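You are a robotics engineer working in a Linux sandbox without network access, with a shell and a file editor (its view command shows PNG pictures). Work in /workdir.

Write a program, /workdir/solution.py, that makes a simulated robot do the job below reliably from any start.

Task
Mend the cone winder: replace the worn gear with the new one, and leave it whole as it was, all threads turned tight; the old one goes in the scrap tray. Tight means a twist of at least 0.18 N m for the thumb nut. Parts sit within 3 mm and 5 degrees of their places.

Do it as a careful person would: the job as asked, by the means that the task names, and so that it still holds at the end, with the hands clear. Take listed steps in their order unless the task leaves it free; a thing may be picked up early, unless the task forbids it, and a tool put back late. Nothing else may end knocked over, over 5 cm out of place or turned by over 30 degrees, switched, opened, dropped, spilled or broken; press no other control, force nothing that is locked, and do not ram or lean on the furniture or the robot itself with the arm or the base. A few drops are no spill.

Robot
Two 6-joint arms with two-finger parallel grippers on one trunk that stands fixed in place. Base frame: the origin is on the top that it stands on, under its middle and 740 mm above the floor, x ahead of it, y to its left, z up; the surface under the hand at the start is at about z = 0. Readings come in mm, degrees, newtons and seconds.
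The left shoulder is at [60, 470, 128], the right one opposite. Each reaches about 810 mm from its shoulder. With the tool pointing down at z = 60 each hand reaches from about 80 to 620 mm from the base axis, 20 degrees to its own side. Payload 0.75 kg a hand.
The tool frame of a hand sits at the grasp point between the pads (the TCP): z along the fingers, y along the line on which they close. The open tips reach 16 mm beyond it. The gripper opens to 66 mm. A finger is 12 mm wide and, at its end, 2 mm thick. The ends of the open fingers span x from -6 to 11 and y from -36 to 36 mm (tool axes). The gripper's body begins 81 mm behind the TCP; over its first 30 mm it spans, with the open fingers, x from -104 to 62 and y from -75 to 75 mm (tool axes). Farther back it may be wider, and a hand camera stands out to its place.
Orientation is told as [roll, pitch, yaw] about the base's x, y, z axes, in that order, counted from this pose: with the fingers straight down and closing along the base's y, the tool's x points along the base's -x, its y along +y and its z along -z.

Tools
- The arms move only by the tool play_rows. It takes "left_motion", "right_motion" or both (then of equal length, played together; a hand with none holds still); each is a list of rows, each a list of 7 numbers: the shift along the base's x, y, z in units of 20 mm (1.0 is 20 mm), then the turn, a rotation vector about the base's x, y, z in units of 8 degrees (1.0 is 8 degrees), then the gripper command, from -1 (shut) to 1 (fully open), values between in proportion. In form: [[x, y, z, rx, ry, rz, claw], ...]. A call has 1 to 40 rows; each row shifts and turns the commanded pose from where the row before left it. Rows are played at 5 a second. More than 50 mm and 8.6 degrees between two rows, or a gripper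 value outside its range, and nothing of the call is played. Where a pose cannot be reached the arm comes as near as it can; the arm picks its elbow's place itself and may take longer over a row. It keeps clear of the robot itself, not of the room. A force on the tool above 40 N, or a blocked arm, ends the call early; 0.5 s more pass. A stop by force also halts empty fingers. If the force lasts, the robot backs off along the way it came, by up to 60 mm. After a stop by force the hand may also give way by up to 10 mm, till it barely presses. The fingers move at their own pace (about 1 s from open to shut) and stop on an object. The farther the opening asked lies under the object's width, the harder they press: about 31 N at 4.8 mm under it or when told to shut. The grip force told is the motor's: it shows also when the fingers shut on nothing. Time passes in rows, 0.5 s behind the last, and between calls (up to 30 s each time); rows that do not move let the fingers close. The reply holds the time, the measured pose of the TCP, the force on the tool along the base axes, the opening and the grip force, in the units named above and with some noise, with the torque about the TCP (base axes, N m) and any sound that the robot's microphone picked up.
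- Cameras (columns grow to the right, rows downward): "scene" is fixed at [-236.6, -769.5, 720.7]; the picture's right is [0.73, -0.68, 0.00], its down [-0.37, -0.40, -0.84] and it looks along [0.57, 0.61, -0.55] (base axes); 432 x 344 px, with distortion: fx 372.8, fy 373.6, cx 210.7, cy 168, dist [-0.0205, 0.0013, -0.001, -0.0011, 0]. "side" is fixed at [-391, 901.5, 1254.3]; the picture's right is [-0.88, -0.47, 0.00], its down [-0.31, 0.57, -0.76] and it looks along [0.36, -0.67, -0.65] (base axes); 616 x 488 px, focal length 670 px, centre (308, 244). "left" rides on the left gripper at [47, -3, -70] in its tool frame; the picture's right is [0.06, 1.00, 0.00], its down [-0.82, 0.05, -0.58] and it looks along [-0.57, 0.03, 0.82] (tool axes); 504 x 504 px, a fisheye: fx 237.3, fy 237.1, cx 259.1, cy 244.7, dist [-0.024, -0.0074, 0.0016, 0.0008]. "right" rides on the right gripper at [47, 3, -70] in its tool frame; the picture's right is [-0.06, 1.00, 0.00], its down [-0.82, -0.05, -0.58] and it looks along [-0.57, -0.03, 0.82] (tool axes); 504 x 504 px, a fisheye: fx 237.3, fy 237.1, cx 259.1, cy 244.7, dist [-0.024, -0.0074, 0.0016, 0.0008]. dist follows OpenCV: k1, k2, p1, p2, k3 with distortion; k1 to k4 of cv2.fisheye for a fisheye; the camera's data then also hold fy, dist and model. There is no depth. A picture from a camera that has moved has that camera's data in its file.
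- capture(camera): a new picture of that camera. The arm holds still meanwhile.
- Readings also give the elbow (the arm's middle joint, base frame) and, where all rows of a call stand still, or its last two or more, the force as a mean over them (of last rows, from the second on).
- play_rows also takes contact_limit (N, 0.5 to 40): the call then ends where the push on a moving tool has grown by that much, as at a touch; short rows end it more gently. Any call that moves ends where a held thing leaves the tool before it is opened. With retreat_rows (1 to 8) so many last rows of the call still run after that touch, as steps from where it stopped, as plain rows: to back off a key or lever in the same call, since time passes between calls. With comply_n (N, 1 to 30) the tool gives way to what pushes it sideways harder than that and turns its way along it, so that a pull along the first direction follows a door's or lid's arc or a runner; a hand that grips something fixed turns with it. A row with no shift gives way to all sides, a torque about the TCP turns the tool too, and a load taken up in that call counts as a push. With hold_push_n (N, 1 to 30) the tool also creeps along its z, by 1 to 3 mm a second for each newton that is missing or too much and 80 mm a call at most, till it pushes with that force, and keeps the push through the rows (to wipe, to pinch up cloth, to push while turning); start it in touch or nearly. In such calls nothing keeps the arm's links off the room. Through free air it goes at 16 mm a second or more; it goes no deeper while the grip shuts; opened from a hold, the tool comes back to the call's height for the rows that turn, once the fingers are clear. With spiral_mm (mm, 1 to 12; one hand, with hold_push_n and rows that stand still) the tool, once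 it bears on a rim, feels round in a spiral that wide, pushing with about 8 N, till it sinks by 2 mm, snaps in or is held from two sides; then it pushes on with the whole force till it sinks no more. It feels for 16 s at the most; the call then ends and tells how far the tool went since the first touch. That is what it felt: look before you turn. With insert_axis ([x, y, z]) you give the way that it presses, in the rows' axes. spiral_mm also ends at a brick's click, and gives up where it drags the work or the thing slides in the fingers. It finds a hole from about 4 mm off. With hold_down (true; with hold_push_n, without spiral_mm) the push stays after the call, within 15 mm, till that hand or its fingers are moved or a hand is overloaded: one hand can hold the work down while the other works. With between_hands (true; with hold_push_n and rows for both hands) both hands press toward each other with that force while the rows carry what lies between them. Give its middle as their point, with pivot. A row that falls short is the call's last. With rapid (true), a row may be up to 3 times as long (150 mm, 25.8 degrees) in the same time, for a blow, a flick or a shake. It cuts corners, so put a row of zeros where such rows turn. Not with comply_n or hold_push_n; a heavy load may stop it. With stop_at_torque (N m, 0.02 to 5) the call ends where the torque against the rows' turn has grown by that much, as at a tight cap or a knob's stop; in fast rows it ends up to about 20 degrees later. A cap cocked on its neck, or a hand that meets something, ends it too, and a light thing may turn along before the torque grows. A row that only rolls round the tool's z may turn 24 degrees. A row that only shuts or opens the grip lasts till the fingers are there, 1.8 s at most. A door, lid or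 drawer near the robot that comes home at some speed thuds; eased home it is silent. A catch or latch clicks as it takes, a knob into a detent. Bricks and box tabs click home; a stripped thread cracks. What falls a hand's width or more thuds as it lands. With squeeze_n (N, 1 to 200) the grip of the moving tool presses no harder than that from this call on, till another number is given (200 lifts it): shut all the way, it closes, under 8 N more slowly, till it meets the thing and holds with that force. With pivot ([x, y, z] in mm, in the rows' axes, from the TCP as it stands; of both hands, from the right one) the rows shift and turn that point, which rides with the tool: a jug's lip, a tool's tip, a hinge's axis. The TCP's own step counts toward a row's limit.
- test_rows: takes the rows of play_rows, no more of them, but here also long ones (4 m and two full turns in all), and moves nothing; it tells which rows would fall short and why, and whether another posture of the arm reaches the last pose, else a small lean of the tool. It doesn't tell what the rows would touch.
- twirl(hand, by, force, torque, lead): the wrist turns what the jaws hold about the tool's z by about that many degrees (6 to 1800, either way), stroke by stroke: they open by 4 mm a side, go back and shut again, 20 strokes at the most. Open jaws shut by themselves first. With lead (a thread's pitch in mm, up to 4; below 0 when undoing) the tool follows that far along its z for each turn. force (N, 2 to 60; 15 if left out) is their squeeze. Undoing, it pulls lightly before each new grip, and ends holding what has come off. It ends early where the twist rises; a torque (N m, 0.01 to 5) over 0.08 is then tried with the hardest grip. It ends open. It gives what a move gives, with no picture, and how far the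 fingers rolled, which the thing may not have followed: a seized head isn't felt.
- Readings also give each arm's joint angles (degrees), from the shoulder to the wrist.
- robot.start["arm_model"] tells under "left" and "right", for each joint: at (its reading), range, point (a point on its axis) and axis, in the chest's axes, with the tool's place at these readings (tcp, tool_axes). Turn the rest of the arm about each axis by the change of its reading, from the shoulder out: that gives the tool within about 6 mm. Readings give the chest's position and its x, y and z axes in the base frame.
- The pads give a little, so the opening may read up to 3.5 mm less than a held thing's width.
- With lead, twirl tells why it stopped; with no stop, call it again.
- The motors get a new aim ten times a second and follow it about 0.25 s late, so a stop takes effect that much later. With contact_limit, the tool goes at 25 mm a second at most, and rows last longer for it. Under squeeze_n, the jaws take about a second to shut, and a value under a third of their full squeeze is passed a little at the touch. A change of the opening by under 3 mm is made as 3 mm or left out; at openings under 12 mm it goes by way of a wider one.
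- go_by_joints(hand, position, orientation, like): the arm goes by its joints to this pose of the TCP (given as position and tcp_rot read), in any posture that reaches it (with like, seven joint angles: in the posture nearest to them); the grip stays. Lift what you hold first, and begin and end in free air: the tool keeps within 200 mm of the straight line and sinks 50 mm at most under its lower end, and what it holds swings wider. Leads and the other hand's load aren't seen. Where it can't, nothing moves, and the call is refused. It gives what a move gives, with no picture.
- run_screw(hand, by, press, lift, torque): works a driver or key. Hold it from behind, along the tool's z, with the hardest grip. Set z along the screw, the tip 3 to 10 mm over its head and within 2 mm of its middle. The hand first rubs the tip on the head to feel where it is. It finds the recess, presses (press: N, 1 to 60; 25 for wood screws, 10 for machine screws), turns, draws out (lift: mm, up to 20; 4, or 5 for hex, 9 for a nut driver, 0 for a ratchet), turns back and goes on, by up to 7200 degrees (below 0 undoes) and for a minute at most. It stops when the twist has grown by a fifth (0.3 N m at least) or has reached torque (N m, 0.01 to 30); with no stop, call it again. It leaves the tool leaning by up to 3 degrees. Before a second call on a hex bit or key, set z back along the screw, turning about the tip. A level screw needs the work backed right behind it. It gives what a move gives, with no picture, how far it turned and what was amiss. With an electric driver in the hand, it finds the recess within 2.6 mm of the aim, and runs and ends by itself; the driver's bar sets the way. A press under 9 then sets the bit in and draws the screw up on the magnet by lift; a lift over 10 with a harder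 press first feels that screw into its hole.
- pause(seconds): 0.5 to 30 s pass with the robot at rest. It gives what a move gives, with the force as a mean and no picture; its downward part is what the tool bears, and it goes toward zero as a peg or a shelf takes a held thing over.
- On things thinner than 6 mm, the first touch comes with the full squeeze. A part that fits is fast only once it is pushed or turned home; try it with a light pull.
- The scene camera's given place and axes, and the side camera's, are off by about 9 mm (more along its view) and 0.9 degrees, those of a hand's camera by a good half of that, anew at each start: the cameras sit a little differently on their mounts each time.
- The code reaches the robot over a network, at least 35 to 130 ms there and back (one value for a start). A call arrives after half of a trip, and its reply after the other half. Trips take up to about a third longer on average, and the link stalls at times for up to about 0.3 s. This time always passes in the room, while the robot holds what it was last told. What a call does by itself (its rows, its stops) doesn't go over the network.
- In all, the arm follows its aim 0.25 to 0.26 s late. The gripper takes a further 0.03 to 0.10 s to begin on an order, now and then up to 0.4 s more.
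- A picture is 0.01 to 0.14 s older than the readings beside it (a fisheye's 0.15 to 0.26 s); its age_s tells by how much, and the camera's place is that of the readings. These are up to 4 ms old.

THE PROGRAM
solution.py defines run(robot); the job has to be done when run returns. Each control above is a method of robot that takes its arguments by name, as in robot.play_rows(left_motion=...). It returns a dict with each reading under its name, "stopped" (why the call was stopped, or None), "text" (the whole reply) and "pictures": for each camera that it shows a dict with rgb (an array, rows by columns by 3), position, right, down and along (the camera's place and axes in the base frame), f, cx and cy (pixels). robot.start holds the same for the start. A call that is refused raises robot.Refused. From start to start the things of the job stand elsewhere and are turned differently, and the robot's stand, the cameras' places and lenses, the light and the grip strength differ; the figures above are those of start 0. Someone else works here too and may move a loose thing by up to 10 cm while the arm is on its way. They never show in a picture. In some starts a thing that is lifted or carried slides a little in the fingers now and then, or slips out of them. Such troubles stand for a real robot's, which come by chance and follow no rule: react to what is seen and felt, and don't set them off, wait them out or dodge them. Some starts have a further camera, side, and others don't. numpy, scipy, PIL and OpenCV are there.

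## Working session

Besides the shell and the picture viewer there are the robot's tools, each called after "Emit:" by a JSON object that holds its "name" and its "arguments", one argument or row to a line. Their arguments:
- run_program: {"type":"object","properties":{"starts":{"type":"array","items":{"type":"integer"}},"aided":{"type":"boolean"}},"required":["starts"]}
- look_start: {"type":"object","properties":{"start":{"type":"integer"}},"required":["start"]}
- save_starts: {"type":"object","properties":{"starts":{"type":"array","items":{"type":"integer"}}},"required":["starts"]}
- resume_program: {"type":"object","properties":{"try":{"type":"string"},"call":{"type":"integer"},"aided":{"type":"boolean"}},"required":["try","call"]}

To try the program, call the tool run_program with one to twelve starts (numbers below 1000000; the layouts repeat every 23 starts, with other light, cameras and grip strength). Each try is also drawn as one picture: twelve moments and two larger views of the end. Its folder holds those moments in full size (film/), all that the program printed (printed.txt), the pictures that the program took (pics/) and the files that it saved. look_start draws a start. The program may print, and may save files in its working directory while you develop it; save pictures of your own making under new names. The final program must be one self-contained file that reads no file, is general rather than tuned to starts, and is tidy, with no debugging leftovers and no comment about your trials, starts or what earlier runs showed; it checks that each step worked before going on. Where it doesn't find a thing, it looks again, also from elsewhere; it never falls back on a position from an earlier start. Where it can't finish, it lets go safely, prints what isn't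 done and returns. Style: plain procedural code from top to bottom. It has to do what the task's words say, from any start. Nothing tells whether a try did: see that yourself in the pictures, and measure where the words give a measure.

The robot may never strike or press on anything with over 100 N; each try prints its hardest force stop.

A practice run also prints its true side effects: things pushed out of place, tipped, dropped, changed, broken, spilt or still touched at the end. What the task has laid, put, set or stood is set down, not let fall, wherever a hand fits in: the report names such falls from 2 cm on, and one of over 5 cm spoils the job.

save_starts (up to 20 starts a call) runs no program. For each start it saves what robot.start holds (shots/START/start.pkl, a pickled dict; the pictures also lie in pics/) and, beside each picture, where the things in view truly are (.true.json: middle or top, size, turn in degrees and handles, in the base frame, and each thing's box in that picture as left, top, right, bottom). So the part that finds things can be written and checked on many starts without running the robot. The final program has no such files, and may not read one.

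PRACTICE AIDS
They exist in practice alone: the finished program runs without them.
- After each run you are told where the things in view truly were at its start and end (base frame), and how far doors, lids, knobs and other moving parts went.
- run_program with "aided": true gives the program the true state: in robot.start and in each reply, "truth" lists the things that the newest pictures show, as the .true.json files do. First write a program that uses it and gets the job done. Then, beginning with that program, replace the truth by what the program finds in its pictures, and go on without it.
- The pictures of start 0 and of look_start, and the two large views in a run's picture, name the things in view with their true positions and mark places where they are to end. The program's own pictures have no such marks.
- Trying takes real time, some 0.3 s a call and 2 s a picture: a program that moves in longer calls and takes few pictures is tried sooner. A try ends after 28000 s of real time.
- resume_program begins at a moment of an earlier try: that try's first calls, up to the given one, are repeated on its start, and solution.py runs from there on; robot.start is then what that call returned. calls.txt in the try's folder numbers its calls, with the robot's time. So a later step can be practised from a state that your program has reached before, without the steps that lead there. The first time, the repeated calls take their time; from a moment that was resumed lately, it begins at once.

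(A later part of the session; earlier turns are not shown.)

```bash
cd /workdir; ls runs | tail -20; wc -l dev/p*.py dev/hooks.py solution.py; cat dev/mk.sh
```

```text
034_start2
035_start2
036_start0
037_start1
037_start2
037_start3
037_start4
038_start4
039_start0
039_start1
039_start13
039_start2
039_start3
039_start9
040_start1
040_start13
040_start3
040_start6
040_start8
040_start9
   301 dev/p1_vision.py
    98 dev/p2_shapes.py
   309 dev/p3_arm.py
   410 dev/p4_look.py
   408 dev/p5_handle.py
   302 dev/p6_job.py
    56 dev/hooks.py
  1884 solution.py
  3768 total
#!/bin/bash
# mk.sh [extra.py ...]; env FROM="run step", UNTIL=step
cd /workdir; cat dev/p1_vision.py dev/p2_shapes.py dev/p3_arm.py dev/p4_look.py dev/p5_handle.py dev/p6_job.py dev/hooks.py > solution.py
if [ -n "$FROM" ]; then set -- "$@"; r=${FROM% *}; s=${FROM#* }; echo "DEV['from'] = ('$r', $s)" >> solution.py
  t=$(grep "STATE $s " runs/$r/log.txt | awk '{print $4}'); echo "resume $r call $(awk -v t=$t '$2<=t+0.051{n=$1}END{print n}' runs/$r/calls.txt)"; fi
if [ -n "$UNTIL" ]; then echo "DEV['until'] = $UNTIL" >> solution.py; fi
for f in "$@"; do cat $f >> solution.py; done
python3 -m py_compile solution.py && rm -rf __pycache__
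```

```bash
cd /workdir; cat dev/p1_vision.py
```

```text
import time
from collections import namedtuple

import cv2
import numpy as np
from scipy.spatial.transform import Rotation

# ---------------------------------------------------------------- poses (4 x 4, mm and degrees)

X, Y, Z = np.eye(3)


def pose(shift=(0, 0, 0), turn=(0, 0, 0)):
    T = np.eye(4)
    T[:3, :3] = Rotation.from_rotvec(np.array(turn, float), degrees=True).as_matrix()
    T[:3, 3] = shift
    return T


def inv(T):
    return np.linalg.inv(T)


def apply(T, points):
    return np.asarray(points, float) @ T[:3, :3].T + T[:3, 3]


def turn_of(T):
    return Rotation.from_matrix(T[:3, :3]).as_rotvec(degrees=True)


def gap(A, B):
    """The shift and the turn, in the common frame's axes, that take pose A to pose B."""
    return np.r_[B[:3, 3] - A[:3, 3], turn_of(B @ inv(A))]


def moved(T, step):
    """Pose T shifted by step[:3] and turned about its own origin by step[3:], in the outer frame's axes."""
    out = pose(turn=step[3:]) @ T if len(step) > 3 else T.copy()
    out[:3, 3] = T[:3, 3] + step[:3]
    return out


def lowest(T, points):
    return apply(T, points)[:, 2].min()


def raised(T, height):
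    return moved(T, height * Z)


def angle_between(a, b):
    return float(np.degrees(np.arctan2(size(np.cross(a, b)), a @ b)))


def wrapped(angle):
    return (angle + 180) % 360 - 180


def size(v):
    return float(np.linalg.norm(v))


def unit(v):
    return v / (np.linalg.norm(v, axis=-1, keepdims=True) + 1e-12)


# ---------------------------------------------------------------- the fisheye cameras


def camera_pose(pic):
    T = np.eye(4)
    u, _, v = np.linalg.svd(np.stack([pic["right"], pic["down"], pic["along"]], 1))
    T[:3, :3], T[:3, 3] = u @ v, pic["position"]
    return T


def lens(pic, angle):
    k, a = pic["dist"], angle * angle
    return 1 + a * (k[0] + a * (k[1] + a * (k[2] + a * k[3])))


def project(pic, points):
    off = np.hypot(points[..., 0], points[..., 1]) + 1e-9
    angle = np.arctan2(off, points[..., 2])
    scale = angle * lens(pic, angle) / off
    return points[..., :2] * scale[..., None] * [pic["f"], pic["fy"]] + [pic["cx"], pic["cy"]]


def rays(pic, pixels):
    flat = (np.asarray(pixels, float) - [pic["cx"], pic["cy"]]) / [pic["f"], pic["fy"]]
    off = np.linalg.norm(flat, axis=-1) + 1e-9
    angle = off
    for _ in range(5):
        angle = off / lens(pic, angle)
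    return np.concatenate([flat * (np.sin(angle) / off)[..., None], np.cos(angle)[..., None]], -1)


def in_view(pic, pixels, margin=8):
    rows, cols = pic["rgb"].shape[:2]
    u, v = pixels[..., 0], pixels[..., 1]
    inside = (u > margin) & (v > margin) & (u < cols - margin) & (v < rows - margin)
    return inside & (np.hypot(u - pic["cx"], v - pic["cy"]) < 252 - margin)


def sample(image, pixels):
    pixels = np.ascontiguousarray(pixels, np.float32)
    return cv2.remap(image, pixels[..., 0], pixels[..., 1], cv2.INTER_CUBIC, borderMode=cv2.BORDER_REPLICATE)


# ---------------------------------------------------------------- shapes: every thing is a list of convex solids

PAINTS = {
    "wood": (205, 170, 115), "mat": (135, 146, 150), "teal": (45, 110, 112), "black": (52, 51, 54),
    "yellow": (180, 145, 60), "steel": (185, 182, 178), "brass": (185, 155, 70), "cream": (228, 218, 190),
    "shade": (85, 90, 90), "red": (190, 58, 55), "white": (240, 240, 236), "finger": (55, 55, 56), "hole": (40, 38, 36),
}
PAINT_NUMBER = {name: number for number, name in enumerate(PAINTS)}


def solid(paint, rings, step=2.5, trust=1.0):
    """A convex solid through rings of corners (bottom to top, anticlockwise), with points along its edges."""
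    V = np.array(rings, float)
    N = np.roll(V, -1, 1)
    side = unit(np.cross(N[1:] - V[:-1], V[1:] - N[:-1]))
    cap = unit(np.cross(V, N).sum(1))
    faces = np.concatenate([np.broadcast_to(-cap[0], V[:1].shape), side, np.broadcast_to(cap[-1], V[:1].shape)])
    start = np.r_[V.reshape(-1, 3), V[:-1].reshape(-1, 3)]
    span = np.r_[(N - V).reshape(-1, 3), (V[1:] - V[:-1]).reshape(-1, 3)]
    one = np.r_[faces[:-1].reshape(-1, 3), side.reshape(-1, 3)]
    other = np.r_[faces[1:].reshape(-1, 3), np.roll(side, 1, 1).reshape(-1, 3)]
    counts = np.maximum(1, np.round(np.linalg.norm(span, axis=1) / step)).astype(int)
    edge = np.repeat(np.arange(len(span)), counts)
    share = (np.arange(len(edge)) - np.repeat(np.cumsum(counts) - counts, counts) + 0.5) / counts[edge]
    corners = V.reshape(-1, 3)
    normals = np.r_[side.reshape(-1, 3), -cap[:1], cap[-1:]]
    middle = (corners.min(0) + corners.max(0)) / 2
    return {
        "paint": PAINT_NUMBER[paint], "trust": trust, "corners": corners, "normals": normals,
        "offsets": (corners @ normals.T).max(0), "middle": middle,
        "radius": np.linalg.norm(corners - middle, axis=1).max(), "edge": edge, "share": share,
        "points": start[edge] + span[edge] * share[:, None], "along": unit(span)[edge],
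        "one": one[edge], "other": other[edge],
    }


def turned(paint, profile, y=0.0, sides=32, **more):
    """A solid of revolution from (radius, height) pairs."""
    a = np.arange(sides) * 2 * np.pi / sides
    return solid(paint, [np.c_[r * np.cos(a), y + r * np.sin(a), np.full(sides, z)] for r, z in profile], **more)


def slab(paint, middle, half, corner, levels, **more):
    """A block with rounded upright edges; levels are (inset, height) pairs."""
    rings = []
    for inset, z in levels:
        ring = []
        for quarter, signs in enumerate([(1, 1), (-1, 1), (-1, -1), (1, -1)]):
            for a in np.linspace(0, np.pi / 2, 6 if corner > 3 else 2) + quarter * np.pi / 2:
                bend = max(corner - inset, 0.05)
                xy = np.array(signs) * (np.array(half) - inset - bend) + bend * np.array([np.cos(a), np.sin(a)])
                ring.append([*(xy + middle), z])
        rings.append(ring)
    return solid(paint, rings, **more)


def cast(scene, directions):
    """For rays from the camera: the distance to the first solid that each meets, its paint and its thing's name.

    A scene holds, under each thing's name, its solids and its pose in the camera's frame.
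    """
    depth = np.full(len(directions), 1e6)
    paint = np.full(len(directions), PAINT_NUMBER["wood"])
    thing = np.full(len(directions), "table", object)
    for name, (solids, T) in scene.items():
        eye, local = inv(T)[:3, 3], directions @ T[:3, :3]
        for s in solids:
            to = s["middle"] - eye
            near = np.flatnonzero((local @ to) ** 2 >= to @ to - s["radius"] ** 2)
            if not len(near):
                continue
            slope = local[near] @ s["normals"].T
            reach = (s["offsets"] - s["normals"] @ eye) / np.where(np.abs(slope) < 1e-9, 1e-9, slope)
            enter = np.where(slope < 0, reach, 0).max(1)
            leave = np.where(slope >= 0, reach, 1e6).min(1)
            hit = (enter < leave) & (enter > 0) & (enter < depth[near])
            depth[near[hit]], paint[near[hit]], thing[near[hit]] = enter[hit], s["paint"], name
    return depth, paint, thing


# ---------------------------------------------------------------- fitting shapes to the edges in a picture


def tones(rgb):
    """Colours as brightness and two hue contrasts, on a scale where shading counts little."""
    c = np.log(np.maximum(np.asarray(rgb, np.float32), 0) + 12)
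    r, g, b = c[..., 0], c[..., 1], c[..., 2]
    return np.stack([0.45 * (r + g + b) / 3, r - g, 0.8 * (g - b)], -1)


PAINT_TONES = tones(list(PAINTS.values()))


def outline(pic, scene, names, clear=2.5):
    """Points on the visible outline of these things, with the change of colour expected across it."""
    rows = [np.zeros((0, 15))]
    for number, name in enumerate(names):
        solids, T = scene[name]
        eye = inv(T)[:3, 3]
        for s in solids:
            sight = eye - s["points"]
            rim = (((sight * s["one"]).sum(1) > 0) != ((sight * s["other"]).sum(1) > 0)) & (s["trust"] > 0)
            rows.append(np.c_[s["points"][rim], apply(T, s["points"][rim]), s["along"][rim] @ T[:3, :3].T,
                              (s["one"] + s["other"])[rim] @ T[:3, :3].T,
                              np.tile([s["paint"], s["trust"], number], (rim.sum(), 1))])
    table = np.concatenate(rows)
    table = table[in_view(pic, project(pic, table[:, 3:6]))]
    seen, owner = table[:, 3:6], table[:, 14].astype(int)
    pixels = project(pic, seen)
    way = unit(project(pic, seen + 0.1 * table[:, 6:9]) - pixels)
    normal = np.c_[way[:, 1], -way[:, 0]]
    normal *= np.sign(((project(pic, seen + 0.1 * table[:, 9:12]) - pixels) * normal).sum(1))[:, None]
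    probes = pixels + np.array([-clear, -0.5, 0.5, clear])[:, None, None] * normal
    depth, paint, thing = [a.reshape(4, -1) for a in cast(scene, rays(pic, probes).reshape(-1, 3))]
    change = PAINT_TONES[paint[2]] - PAINT_TONES[paint[1]]
    good = (thing[1] == np.array(names, object)[owner]) & (paint[1] == table[:, 12])
    good &= (paint[0] == paint[1]) & (paint[2] == paint[3])
    good &= (depth[2] > np.linalg.norm(seen, axis=1) - 3) & (np.linalg.norm(change, axis=1) > 0.07)
    return {"points": table[good, :3], "pixels": pixels[good], "normal": normal[good], "change": change[good],
            "trust": table[good, 13], "owner": owner[good], "scale": pic["f"] / np.linalg.norm(seen[good], axis=1)}


def find_edges(pic, line, reach):
    """How far along its normal each outline point finds the expected edge, and how clear that edge is (0 to 1)."""
    steps = np.arange(-reach - 3, reach + 3.01, 0.5)
    profile = sample(pic["image"], line["pixels"][:, None] + steps[None, :, None] * line["normal"][:, None])
    strength = np.linalg.norm(line["change"], axis=1)
    tone = tones(profile)
    jump = (tone[:, 7:-3] + tone[:, 8:-2] - tone[:, 3:-7] - tone[:, 2:-8])[:, 1:-1] / 2
    along = (jump * unit(line["change"])[:, None]).sum(2)
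    score = (along - 0.4 * np.sqrt(np.maximum((jump ** 2).sum(2) - along ** 2, 0))) / strength[:, None]
    best = (score * np.exp(-0.3 * (steps[6:-6] / reach) ** 2)).argmax(1)
    row = np.arange(len(best))
    clarity = np.clip(score[row, best] / 0.45, 0, 1) * (best > 0) * (best < score.shape[1] - 1)
    window = profile[row[:, None], best[:, None] + np.arange(13)]
    across = window[:, 9:11].mean(1) - window[:, 2:4].mean(1)
    grey = across.mean(1, keepdims=True)
    level = (window * (across - 0.6 * grey)[:, None]).sum(2)
    slope = np.maximum(level[:, 2:] - level[:, :-2], 0)[:, 1:-1]
    weight = np.maximum(slope - 0.5 * slope.max(1, keepdims=True), 0) + 1e-9
    offset = steps[best + 6] + (weight * np.linspace(-2, 2, 9)).sum(1) / weight.sum(1)
    return offset, np.where(clarity > 0.25, clarity, 0)


def fit(pic, scene, names, movers, reaches, vague=()):
    """Moves things of the scene till the outlines of those named lie on the picture's edges. Vague things count little.

    Each mover is (the things that move as one, the frame that they move in, how far they may be off in its axes).
    Returns the new scene, for each name how many points of its outline fit and how many it has, and the covariance
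    of the movers' free steps.
    """
    spread = np.concatenate([mover[2] for mover in movers]).astype(float)
    free, steps = np.flatnonzero(spread), np.zeros(len(spread))

    def scene_at(steps):
        out = dict(scene)
        for (things, frame, _), step in zip(movers, steps.reshape(-1, 6)):
            move = frame @ pose(step[:3], step[3:]) @ inv(frame)
            out.update({name: (out[name][0], move @ out[name][1]) for name in things})
        return out

    def misses(steps):
        now = scene_at(steps)
        T = np.array([now[name][1] for name in names])[line["owner"]]
        seen = np.einsum("nij,nj->ni", T[:, :3, :3], line["points"]) + T[:, :3, 3]
        return ((project(pic, seen) - goal) * line["normal"]).sum(1)

    for reach in reaches:
        line = outline(pic, scene_at(steps), names)
        if len(line["points"]) < 8:
            return scene, {name: (0, 0) for name in names}, np.diag(spread[free] ** 2)
        line["trust"] *= np.where([name in vague for name in names], 1.0 if reach > 4 else 0.03, 1.0)[line["owner"]]
        offset, clarity = find_edges(pic, line, reach)
        goal = line["pixels"] + offset[:, None] * line["normal"]
        miss = misses(steps)
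        J = np.transpose([misses(steps + 0.01 * e) - miss for e in np.eye(len(steps))[free]]) / 0.01
        for tolerance in np.maximum(reach * np.array([0.6, 0.4, 0.25, 0.15, 0.15]), 0.5):
            weight = line["trust"] * clarity / (1 + (miss / tolerance) ** 2) ** 1.5 / (4 * tolerance) ** 2
            stiff = 1 / spread[free] ** 2
            doubt = inv(J.T @ (J * weight[:, None]) + np.diag(stiff))
            steps[free] -= doubt @ (J.T @ (weight * miss) + stiff * steps[free])
            miss = misses(steps)
    fitting = (np.abs(miss) < np.maximum(1.0, 0.55 * line["scale"])) & (clarity > 0)
    quality = {name: (fitting[line["owner"] == n].sum(), (line["owner"] == n).sum()) for n, name in enumerate(names)}
    return scene_at(steps), quality, doubt


def tally(quality, *names):
    """How many points on the outlines of these things fit, and their share of all."""
    count, total = np.sum([quality[name] for name in names], axis=0)
    return int(count), float(count / max(total, 1))
```

```bash
cd /workdir; cat dev/p2_shapes.py; cat dev/p3_arm.py
```

```text
# ---------------------------------------------------------------- the winder, its parts and the fingers
# The room's frame has its origin on the table under the winder's middle pin as it stands at first; y runs along the
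# row of gears towards the crank, z is up. A part's own frame has its origin on its axis, in its underside.

MAT_Z = 11.0
DRIVE_Y, SPINDLE_Y = 72.0, -50.0


def shaft_shape(y, gear_radius):
    return [turned("black", [(gear_radius, 32), (gear_radius, 40)], y, trust=0),
            turned("black", [(11, 40), (11, 56)], y),
            turned("black", [(5, 56), (5, 82.5)], y, trust=0),
            turned("steel", [(5.1, 82.5), (3.5, 84)], y, step=1)]


def gear_shape(paint, teeth=0):
    solids = [turned(paint, [(11, 8), (11, 24)]), *[turned("hole", [(4.2, z), (4.2, z + 0.05)], step=1) for z in (-0.05, 24)]]
    if not teeth:
        return solids + [turned(paint, [(32.5, 0), (32.5, 8)], sides=64, trust=0.3)]
    tooth = np.array([(29, -2.2, 0), (34, -0.85, 0), (34, 0.85, 0), (29, 2.2, 0)])
    rings = [apply(pose(turn=(0, 0, angle)), tooth) for angle in np.arange(teeth) * 360 / teeth]
    solids += [solid(paint, [ring, ring + 8 * Z], step=2) for ring in rings]
    return solids + [turned(paint, [(29.5, 0), (29.5, 8)], sides=64, trust=0)]


def tray_shape(half, corner):
    floor = slab("red", (0, 0), (half, half), corner, [(1.5, 0), (0, 4)])
    outer = floor["corners"][24:][[0, 2, 3, 5] + 6 * np.arange(4)[:, None]].reshape(-1, 3)
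    inner = outer * (1 - 4 / half, 1 - 4 / half, 1)
    rings = np.stack([outer, np.roll(outer, -1, 0), np.roll(inner, -1, 0), inner], 1)
    return [floor] + [solid("red", [ring, ring + 18 * Z]) for ring in rings]


SHAPES = {
    "board": [slab("mat", (64.9, -80.0), (139.0, 359.2), 0.1, [(0, 10.6), (0, 10.9)], step=5)],
    "base": [slab("teal", (0, 20), (52, 121.4), 15, [(0, 16.4), (0.7, 27.9), (1.2, 29), (2.3, 29.5)]),
             slab("shade", (0, 20), (51.7, 121.1), 15, [(0, 12), (0, 16.4)], trust=0),
             slab("teal", (0, 127.5), (15.6, 6.6), 2, [(0, 30), (0, 56), (1, 57)]),
             slab("teal", (0, -87.5), (15.6, 6.6), 2, [(0, 30), (0, 56), (1, 57)]),
             turned("steel", [(3.9, 30), (3.9, 77), (3, 78)], trust=0),
             *shaft_shape(DRIVE_Y, 42), *shaft_shape(SPINDLE_Y, 20)],
    "worn gear": gear_shape("yellow"),
    "new gear": gear_shape("white"),
    "bridge": [slab("steel", (0, 20), (15, 116), 0.1, [(0, -0.2), (0, 10)]),
               *[turned("hole", [(r, 10), (r, 10.05)], y, step=1) for r, y in ((5.55, SPINDLE_Y), (4.7, 0), (5.55, DRIVE_Y))]],
    "nut": [turned("brass", [(8.4, 0), (8.4, 5.2)]),
            turned("brass", [(12.9, 5.2), (13.4, 5.7), (13.4, 15.3), (12.4, 16.3)], sides=64),
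            *[turned("hole", [(4, z), (4, z + 0.05)], step=1, trust=0.3) for z in (-0.05, 16.3)]],
    "head": [turned("cream", [(22.5, 0), (23.2, 0.7), (23.2, 3), (22.5, 3.7)]),
             turned("cream", [(18.2, 3.7), (18.19, 15), (12.65, 65.3), (8.4, 70)])],
    "crank": [turned("red", [(12.3, 0), (13, 0.7), (13, 24.7), (12.3, 25.4)]),
              slab("red", (0, 23.3), (7.6, 23.3), 2, [(0, 18.1), (0, 23.7)]),
              turned("black", [(4.3, 24), (7.9, 32), (8.45, 49.7), (4.65, 54)], 38.1)],
    "tray": tray_shape(51.8, 11.5),
}
ROUND = ("worn gear", "new gear", "nut", "head")
TOOTHED = {"worn gear": gear_shape("yellow", 32), "new gear": gear_shape("white", 32)}
SEATS = {
    "worn gear": pose((0, 0, 32)), "new gear": pose((0, 0, 32)), "bridge": pose((0, 0, 57)), "nut": pose((0, 0, 67)),
    "head": pose((0, SPINDLE_Y, 69)), "crank": pose((0, DRIVE_Y, 69)),
}
CORNERS = {name: np.concatenate([s["corners"] for s in solids]) for name, solids in SHAPES.items()}
ENTRIES = {"worn gear": 46, "new gear": 46, "bridge": 21, "nut": 11, "head": 15, "crank": 15}  # the pin's end over each seat
LOOSE = {"nut": 7.0, "head": 5.0, "crank": 3.0}  # how high over its seat a part rests when it is not made fast
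ALL_ROUND = range(0, 360, 20)
GEAR_RESTS = [((0, 0, 0), [0]), ((180, 0, 0), [0]), ((144, 0, 0), range(0, 360, 30))]
RESTS = {  # the tilts at which a part can lie, the upright one first, each with the turns that look different
    "worn gear": GEAR_RESTS, "new gear": GEAR_RESTS, "tray": [((0, 0, 0), range(0, 90, 10))],
    "bridge": [((0, 0, 0), range(0, 360, 6))],
    "nut": [((0, 0, 0), [0]), ((180, 0, 0), [0]), ((90, 0, 0), range(0, 360, 30)), ((48, 0, 0), range(0, 360, 30))],
    "head": [((0, 0, 0), [0]), ((99.7, 0, 0), ALL_ROUND)],
    "crank": [((-29, 0, 0), ALL_ROUND), ((-10.7, 89.4, 0), ALL_ROUND), ((-10.7, -89.4, 0), ALL_ROUND)],
}
SURROUNDINGS = [  # the table, and the room to be left for the leaflet and the other things beyond the board
    slab("wood", (0, 0), (900, 900), 0.1, [(0, -50), (0, 0)], step=1e4),
    solid("white", [[(x, -650, z), (430, -650, z), (430, -195, z), (x, -195, z)] for x, z in ((222, 0), (390, 275))], step=1e4),
    slab("white", (250, 450), (200, 148), 0.1, [(0, 0), (0, 122)], step=1e4),
]


def finger_shape(width):
    """Both fingers and the gripper's body in the tool's frame. Only the tapered ends are exact."""
    solids = []
    for side in (1, -1):
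        def ring(z, back, front, inner, outer):
            low, high = sorted([side * (width / 2 + inner), side * (width / 2 + outer)])
            return [[back, low, z], [front, low, z], [front, high, z], [back, high, z]]

        solids += [
            solid("finger", [ring(-24, -15.4, 16.5, 3.8, 19.2), ring(16, -1.35, 8.55, 0, 1.6)], step=1),
            solid("finger", [ring(-85, -38, 30, 6, 36), ring(-24, -15.4, 16.5, 3.8, 19.2)], step=10, trust=0),
            solid("finger", [ring(-55, 0, 31, 6, 32), ring(-42, 0, 33, 5, 30), ring(-33, 0, 26, 4.5, 26)], step=10, trust=0),
        ]
    body = slab("finger", (-32, 0), (72, 75), 0.1, [(0, -260), (0, -78)], step=1e3, trust=0)
    camera = slab("finger", (50, 0), (20, 25), 0.1, [(0, -95), (0, -55)], step=1e3, trust=0)
    return solids + [body, camera]


# ---------------------------------------------------------------- the arms

HANDS = ("left", "right")
DOWN = np.diag([-1.0, 1.0, -1.0, 1.0])
JOINTS = [0, 1, 3, 4, 5, 6]
POSTURES = np.array([[-90, -90, 22, -80, 10, -180], [180, 120, 170, 80, 170, 180]])  # the joint angles that are used
ELBOW_UP = np.array([60.0, 25, 70, 0, 85, 60])
STIFFNESS = np.array([2.6, 5.0, 6.0, 0.9, 1.4, 0.4])  # N m for each degree more

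session = {}  # the robot, its last reply and what has been learnt so far
arms = {}
parts = {}  # for each thing whose place is known: what it is on, and its pose on that


class Unfinished(Exception):
    """A step of the job could not be done."""


class Mishap(Unfinished):
    """A step went wrong in a way that another attempt may mend."""


def down(position, yaw=0.0, pitch=0.0):
    """The pose of a hand that points down."""
    return pose(position, (0, 0, yaw)) @ pose(turn=(0, pitch, 0)) @ DOWN


def reading(hand, name):
    return np.array(session["reply"][f"{hand}_{name}"], float)


def read_pose(hand):
    T = pose(reading(hand, "position"))
    T[:3, :3] = Rotation.from_euler("xyz", reading(hand, "tcp_rot"), degrees=True).as_matrix()
    return T @ DOWN


def chain(hand, q):
    """The tool's pose at these joint angles, and how it changes with each."""
    arm, T, axes, points = arms[hand], np.eye(4), [], []
    turns = Rotation.from_rotvec(arm["axes"] * (q - arm["at"])[:, None], degrees=True).as_matrix()
    for axis, point, R in zip(arm["axes"], arm["points"], turns):
        axes.append(T[:3, :3] @ axis)
        points.append(apply(T, point))
        T = T @ np.r_[np.c_[R, point - R @ point], [[0, 0, 0, 1]]]
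    T = T @ arm["tool"]
    return T, np.r_[np.radians(np.cross(axes, T[:3, 3] - points)).T, np.transpose(axes)]


def solve(hand, goal, q, damping=0.02):
    """The joint angles near q that bring the tool to the goal."""
    weights = np.array([1, 1, 1, 3, 3, 3.0])
    for _ in range(12):
        T, J = chain(hand, q)
        J = J * weights[:, None]
        step = np.linalg.solve(J.T @ J + damping * np.eye(6), J.T @ (gap(T, goal) * weights))
        q = q + step / max(1.0, np.abs(step).max() / 15)
        if np.abs(step).max() < 0.003:
            break
    return q


def set_up_arm(hand):
    start = session["reply"]
    model, chest = start["arm_model"][hand], np.array(start["chest position"])
    tool = pose(chest + model["tcp"])
    tool[:3, :3] = Rotation.from_matrix(np.transpose(model["tool_axes"])).as_matrix()
    at, mount = np.array(model["at"])[JOINTS], inv(read_pose(hand)) @ camera_pose(start["pictures"][hand])
    arms[hand] = {
        "range": np.clip(np.array(model["range"])[JOINTS].T + [[3], [-3]], *POSTURES),
        "at": at, "axes": unit(np.array(model["axis"])[JOINTS]), "points": np.array(model["point"])[JOINTS] + chest,
        "tool": tool, "q": at, "aim": at.copy(), "rows": 0, "claw": 1.0, "lessons": np.zeros(6),
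        "sag": np.array([0, 0, -0.4, 0, 0, 0.1]), "friction": np.array([0.15, 0.3, 0.42, 0.15, 0.18, 0.2]),
        "spin": np.sign(np.array(model["axis"][-1]) @ tool[:3, 2]), "mount": mount, "given mount": mount, "finger mount": mount,
    }


def use(tool, **arguments):
    """Calls one of the robot's tools and takes in the readings."""
    session["reply"] = getattr(session["robot"], tool)(**arguments)
    session["snaps"] += "snap" in session["reply"]["text"]
    for hand in HANDS:
        arms[hand]["q"] = solve(hand, read_pose(hand), reading(hand, "joint angles")[JOINTS])
    return session["reply"]


def pose_at(hand, q):
    """Where in the room the hand truly is when its joints read q."""
    return arms[hand]["frame"] @ chain(hand, q + arms[hand]["offsets"])[0]


def hand_pose(hand):
    return pose_at(hand, arms[hand]["q"])


def joints_for(hand, goal, near):
    arm = arms[hand]
    return solve(hand, inv(arm["frame"]) @ goal, near + arm["offsets"]) - arm["offsets"]


def posture(hand, goal):
    """The joint angles for a pose in the room with the elbow up, or None where the arm has none."""
    arm, q = arms[hand], ELBOW_UP.copy()
    for _ in range(2):
        seen = (inv(pose_at(hand, q)) @ goal)[:3, 0]
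        q[5] = wrapped(q[5] + arm["spin"] * np.degrees(np.arctan2(seen[1], seen[0])))
        q = joints_for(hand, goal, q)
    q[5] = wrapped(q[5])
    miss = gap(pose_at(hand, q), goal)
    return q if size(miss) < 0.5 and (q > arm["range"][0]).all() and (q < arm["range"][1]).all() else None


def row_of(hand, step):
    return [*(np.array(step[:3]) / 20), *(np.array(step[3:]) / 8), arms[hand]["claw"]]


def play(hand, rows, **options):
    for first in range(0, len(rows), 40):
        reply = use("play_rows", **{hand + "_motion": [[float(v) for v in row] for row in rows[first:first + 40]]}, **options)
        if reply["stopped"] or "out of reach" in reply["text"]:
            return reply["stopped"] or "out of reach"
    return None


def leads(hand, q):
    """By how many degrees each joint's aim has to lead it: to bear the arm's weight, and to overcome its friction."""
    load = abs(np.degrees(chain(hand, q)[1][2, 1])) * np.eye(6)[1]
    return arms[hand]["sag"] - 0.003 * load, arms[hand]["friction"] + 0.0018 * load


def aim_at(hand, aims, most=8.4, **options):
    """Sends the joints' aims through these angles. Returns why the arm was stopped, if it was."""
    arm, rows = arms[hand], []
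    poses = [chain(hand, aim)[0] for aim in [arm["aim"], *aims]]
    for before, after in zip(poses, poses[1:]):
        step = gap(before, after)
        pieces = int(max(size(step[:3]) / 48, size(step[3:]) / most)) + 1
        rows += [row_of(hand, step / pieces)] * pieces
    stopped = play(hand, rows, **options)
    arm["aim"], arm["rows"] = (arm["q"], np.inf) if stopped else (aims[-1], arm["rows"] + len(rows))
    return stopped


def steer(hand, path, free=True, force=(0, 0, 0), **options):
    """Takes the arm through these joint angles, one set a row, building up this force (N) along the way.

    A joint that is to move is led by its friction, one that is to stand is not. Moves in free air teach the leads.
    """
    arm, aims = arms[hand], []
    first, mark, heading = arm["q"], arm["q"], np.zeros(6)
    torques = np.degrees(chain(hand, first + arm["offsets"])[1][:3]).T @ (np.array(force) @ arm["frame"][:3, :3]) / 1000
    for number, q in enumerate(path):
        going = np.abs(q - mark) > 0.08
        heading, mark = np.where(going, np.sign(q - mark), heading), np.where(going, q, mark)
        sag, friction = leads(hand, q)
        aims.append(q + sag + heading * friction + torques / STIFFNESS * (number + 1) / len(path))
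    stopped = aim_at(hand, aims, **options)
    if free and not stopped:
        telling = heading * (path[-1] - [first, *path][max(len(path) - 3, 0)]) > 0.6
        arm["lessons"] += telling
        lesson = telling * np.clip(path[-1] - arm["q"], -0.7, 0.7) * np.maximum(0.1, 1 / (arm["lessons"] + 3))
        arm["sag"], arm["friction"] = arm["sag"] + lesson, np.maximum(arm["friction"] + 0.3 * heading * lesson, 0.05)
    return stopped


def follow(hand, poses, **options):
    path = [arms[hand]["q"]]
    for goal in poses:
        path.append(joints_for(hand, goal, path[-1]))
        if size(gap(pose_at(hand, path[-1]), goal)) > 2 or abs(path[-1][5]) > 174:
            raise Mishap(f"the way is out of the {hand} arm's reach")
    return steer(hand, path[1:], **options)


def line(hand, start, goal, speed):
    """Poses along the straight way, at most speed mm apart and closer at both ends. The wrist keeps to its range."""
    step, rolls = gap(start, goal), np.zeros(2)
    if size(step[3:]) > 8:
        ends = [posture(hand, T) for T in (start, goal)]
        rolls = arms[hand]["spin"] * np.array([arms[hand]["q"][5] if q is None else q[5] for q in ends])
        start = start @ pose(turn=-rolls[0] * Z)
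        step = gap(start, goal @ pose(turn=-rolls[1] * Z))
    count = max(size(step[:3]) / speed, (size(step[3:]) + abs(rolls[1] - rolls[0])) / 6)
    if count <= 1:
        return [goal]
    share = np.linspace(0, 1, int(np.ceil(1.25 * count)) + 2)[1:]
    share -= 0.25 * np.sin(2 * np.pi * share) / (2 * np.pi)
    return [moved(start, step * s) @ pose(turn=(rolls[0] + s * (rolls[1] - rolls[0])) * Z) for s in share]


def go(hand, *goals, speed=28.0):
    """Moves through free air, by way of each goal in turn."""
    path, start = [], hand_pose(hand)
    for goal in goals:
        path += line(hand, start, goal, speed)
        start = goal
    stopped = follow(hand, path)
    if stopped:
        raise Mishap(f"the {hand} arm was stopped on its way ({stopped})")


def levers(hand, at):
    """Where a point of the tool's frame is, and how each joint shifts it and turns the tool, for each degree."""
    arm = arms[hand]
    T, J = chain(hand, arm["q"] + arm["offsets"])
    R = arm["frame"][:3, :3]
    swings = np.cross(np.radians(J[3:].T), T[:3, :3] @ at).T
    return apply(arm["frame"] @ T, at), np.r_[R @ (J[:3] + swings), R @ J[3:]]


def sink(hand, depth):
    """Lowers the hand by the shoulder alone. Friction locks the other joints, so it does not stray sideways."""
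    arm, step = arms[hand], -depth / levers(hand, np.zeros(3))[1][2, 1]
    sag, friction = leads(hand, arm["q"])
    aims = np.tile(arm["aim"], (int(abs(depth) / 2.5) + 2, 1))
    aims[:, 1] = arm["q"][1] + sag[1] + np.sign(step) * friction[1] + np.linspace(0, step, len(aims) + 1)[1:]
    stopped = aim_at(hand, aims)
    if stopped:
        raise Mishap(f"the {hand} arm was stopped ({stopped})")


def trim(hand, goal, at, short=0.0, across=0.45, along=1.3, about=1.5):
    """Brings a point of the tool's frame to its place at the goal, or so many mm short of it on the shoulder's arc.

    The shoulder sets the height and the wrist the rest. The joints stick and then jump by a mm or more, so a joint
    that is a little off backs away and comes again, till the point is near enough.
    """
    arm, used, back_off = arms[hand], [1, 3, 4, 5], np.array([0, 0.8, 0, 0.8, 0.9, 1.0])
    planned, idle = joints_for(hand, goal, arm["q"]), back_off == 0
    for attempt in range(24):
        point, J = levers(hand, at)
        miss = np.r_[apply(goal, at) - point, gap(hand_pose(hand), goal)[5]]
        step = np.zeros(6)
        step[used] = np.linalg.solve(J[np.ix_([0, 1, 2, 5], used)], miss)
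        step[1] += short / J[2, 1]
        errors = np.linalg.norm(J[:3], axis=0) * np.abs(step) / (1 + 0.04 * attempt)
        astray = size(errors[3:5]) > across
        wanted = np.r_[0, errors[1] > along, 0, astray & (errors[3:5] > 0.6 * across), abs(miss[3]) > about * (1 + 0.04 * attempt)]
        if attempt and not wanted.any():
            log("trim", attempt, errors[[1, 3, 4]], miss)
            return
        target, heading = np.where(idle, planned, arm["q"] + wanted * step), wanted * np.sign(step)
        near = heading * (np.abs(step) < back_off)
        if near[1]:
            heading[1] = near[1] = np.sign(-J[2, 1])
        sag, friction = leads(hand, target)
        before, there = target + sag - near * (back_off + friction), target + sag + heading * friction
        stopped = aim_at(hand, [before, before, there, there] * int(wanted.any()) + [target + sag])
        if stopped:
            raise Mishap(f"the {hand} arm was stopped ({stopped})")
        arm["sag"] += (0.15 * wanted + 0.08 * idle) * np.clip(target - arm["q"], -0.5, 0.5)
    log("trim failed", errors, miss)


def arrive(hand, goal, at, short=0.0, **limits):
    """Comes down on a pose from just above it, finely."""
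    q = joints_for(hand, goal, arms[hand]["q"])
    q[1] += (short + 6) / levers(hand, at)[1][2, 1]
    above = pose_at(hand, q)
    if hand_pose(hand)[2, 3] > above[2, 3] + 14:
        go(hand, raised(above, 9), speed=16)
    for _ in range(3):
        go(hand, above, speed=5)
        miss = gap(hand_pose(hand), above)
        if size(miss[:2]) < 3 and size(miss[3:]) < 1.2:
            break
    trim(hand, goal, at, short, **limits)


def set_opening(hand, width):
    arms[hand]["claw"] = float(np.clip(width / 33 - 1, -1, 1))
    play(hand, [row_of(hand, np.zeros(6))])
    return float(reading(hand, "width"))


def swing(hand, goal):
    """Goes through free air by the joints. After that the commanded pose is known exactly."""
    arm = arms[hand]
    q = joints_for(hand, goal, arm["q"])
    aim = q + leads(hand, q)[0]
    T = chain(hand, aim)[0]
    orientation = Rotation.from_matrix((T @ DOWN)[:3, :3]).as_euler("xyz", degrees=True)
    use("go_by_joints", hand=hand, position=T[:3, 3].tolist(), orientation=orientation.tolist(),
        like=np.insert(aim, 2, 0).tolist())
    arm["aim"], arm["rows"] = aim, 0


def relax(hand):
    """Lets the arm rest where it is, pushing on nothing."""
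    steer(hand, [arms[hand]["q"]], free=False)


def roll(hand, angle, speed=20.0, **options):
    """Turns the wrist's last joint alone; above 0 is clockwise, seen from behind the hand."""
    arm = arms[hand]
    turns = np.linspace(0, arm["spin"] * angle, int(np.ceil(abs(angle) / speed)) + 1)[1:]
    return aim_at(hand, [arm["aim"] + turn * np.eye(6)[5] for turn in turns], 24, **options)


def twist(hand, angle, centre, **options):
    """Like roll, but about a line through this point of the tool's frame, which the wrist keeps in its place."""
    arm, (point, J), aims = arms[hand], levers(hand, centre), []
    for turn in np.linspace(0, arm["spin"] * angle, int(np.ceil(abs(angle) / 8.25)) + 1)[1:]:
        step = turn * np.eye(6)[5]
        step[3:5] = np.linalg.solve(J[:2, 3:5], (point - apply(pose_at(hand, arm["q"] + step), centre))[:2])
        aims.append(arm["aim"] + step)
    return aim_at(hand, aims, **options)
```

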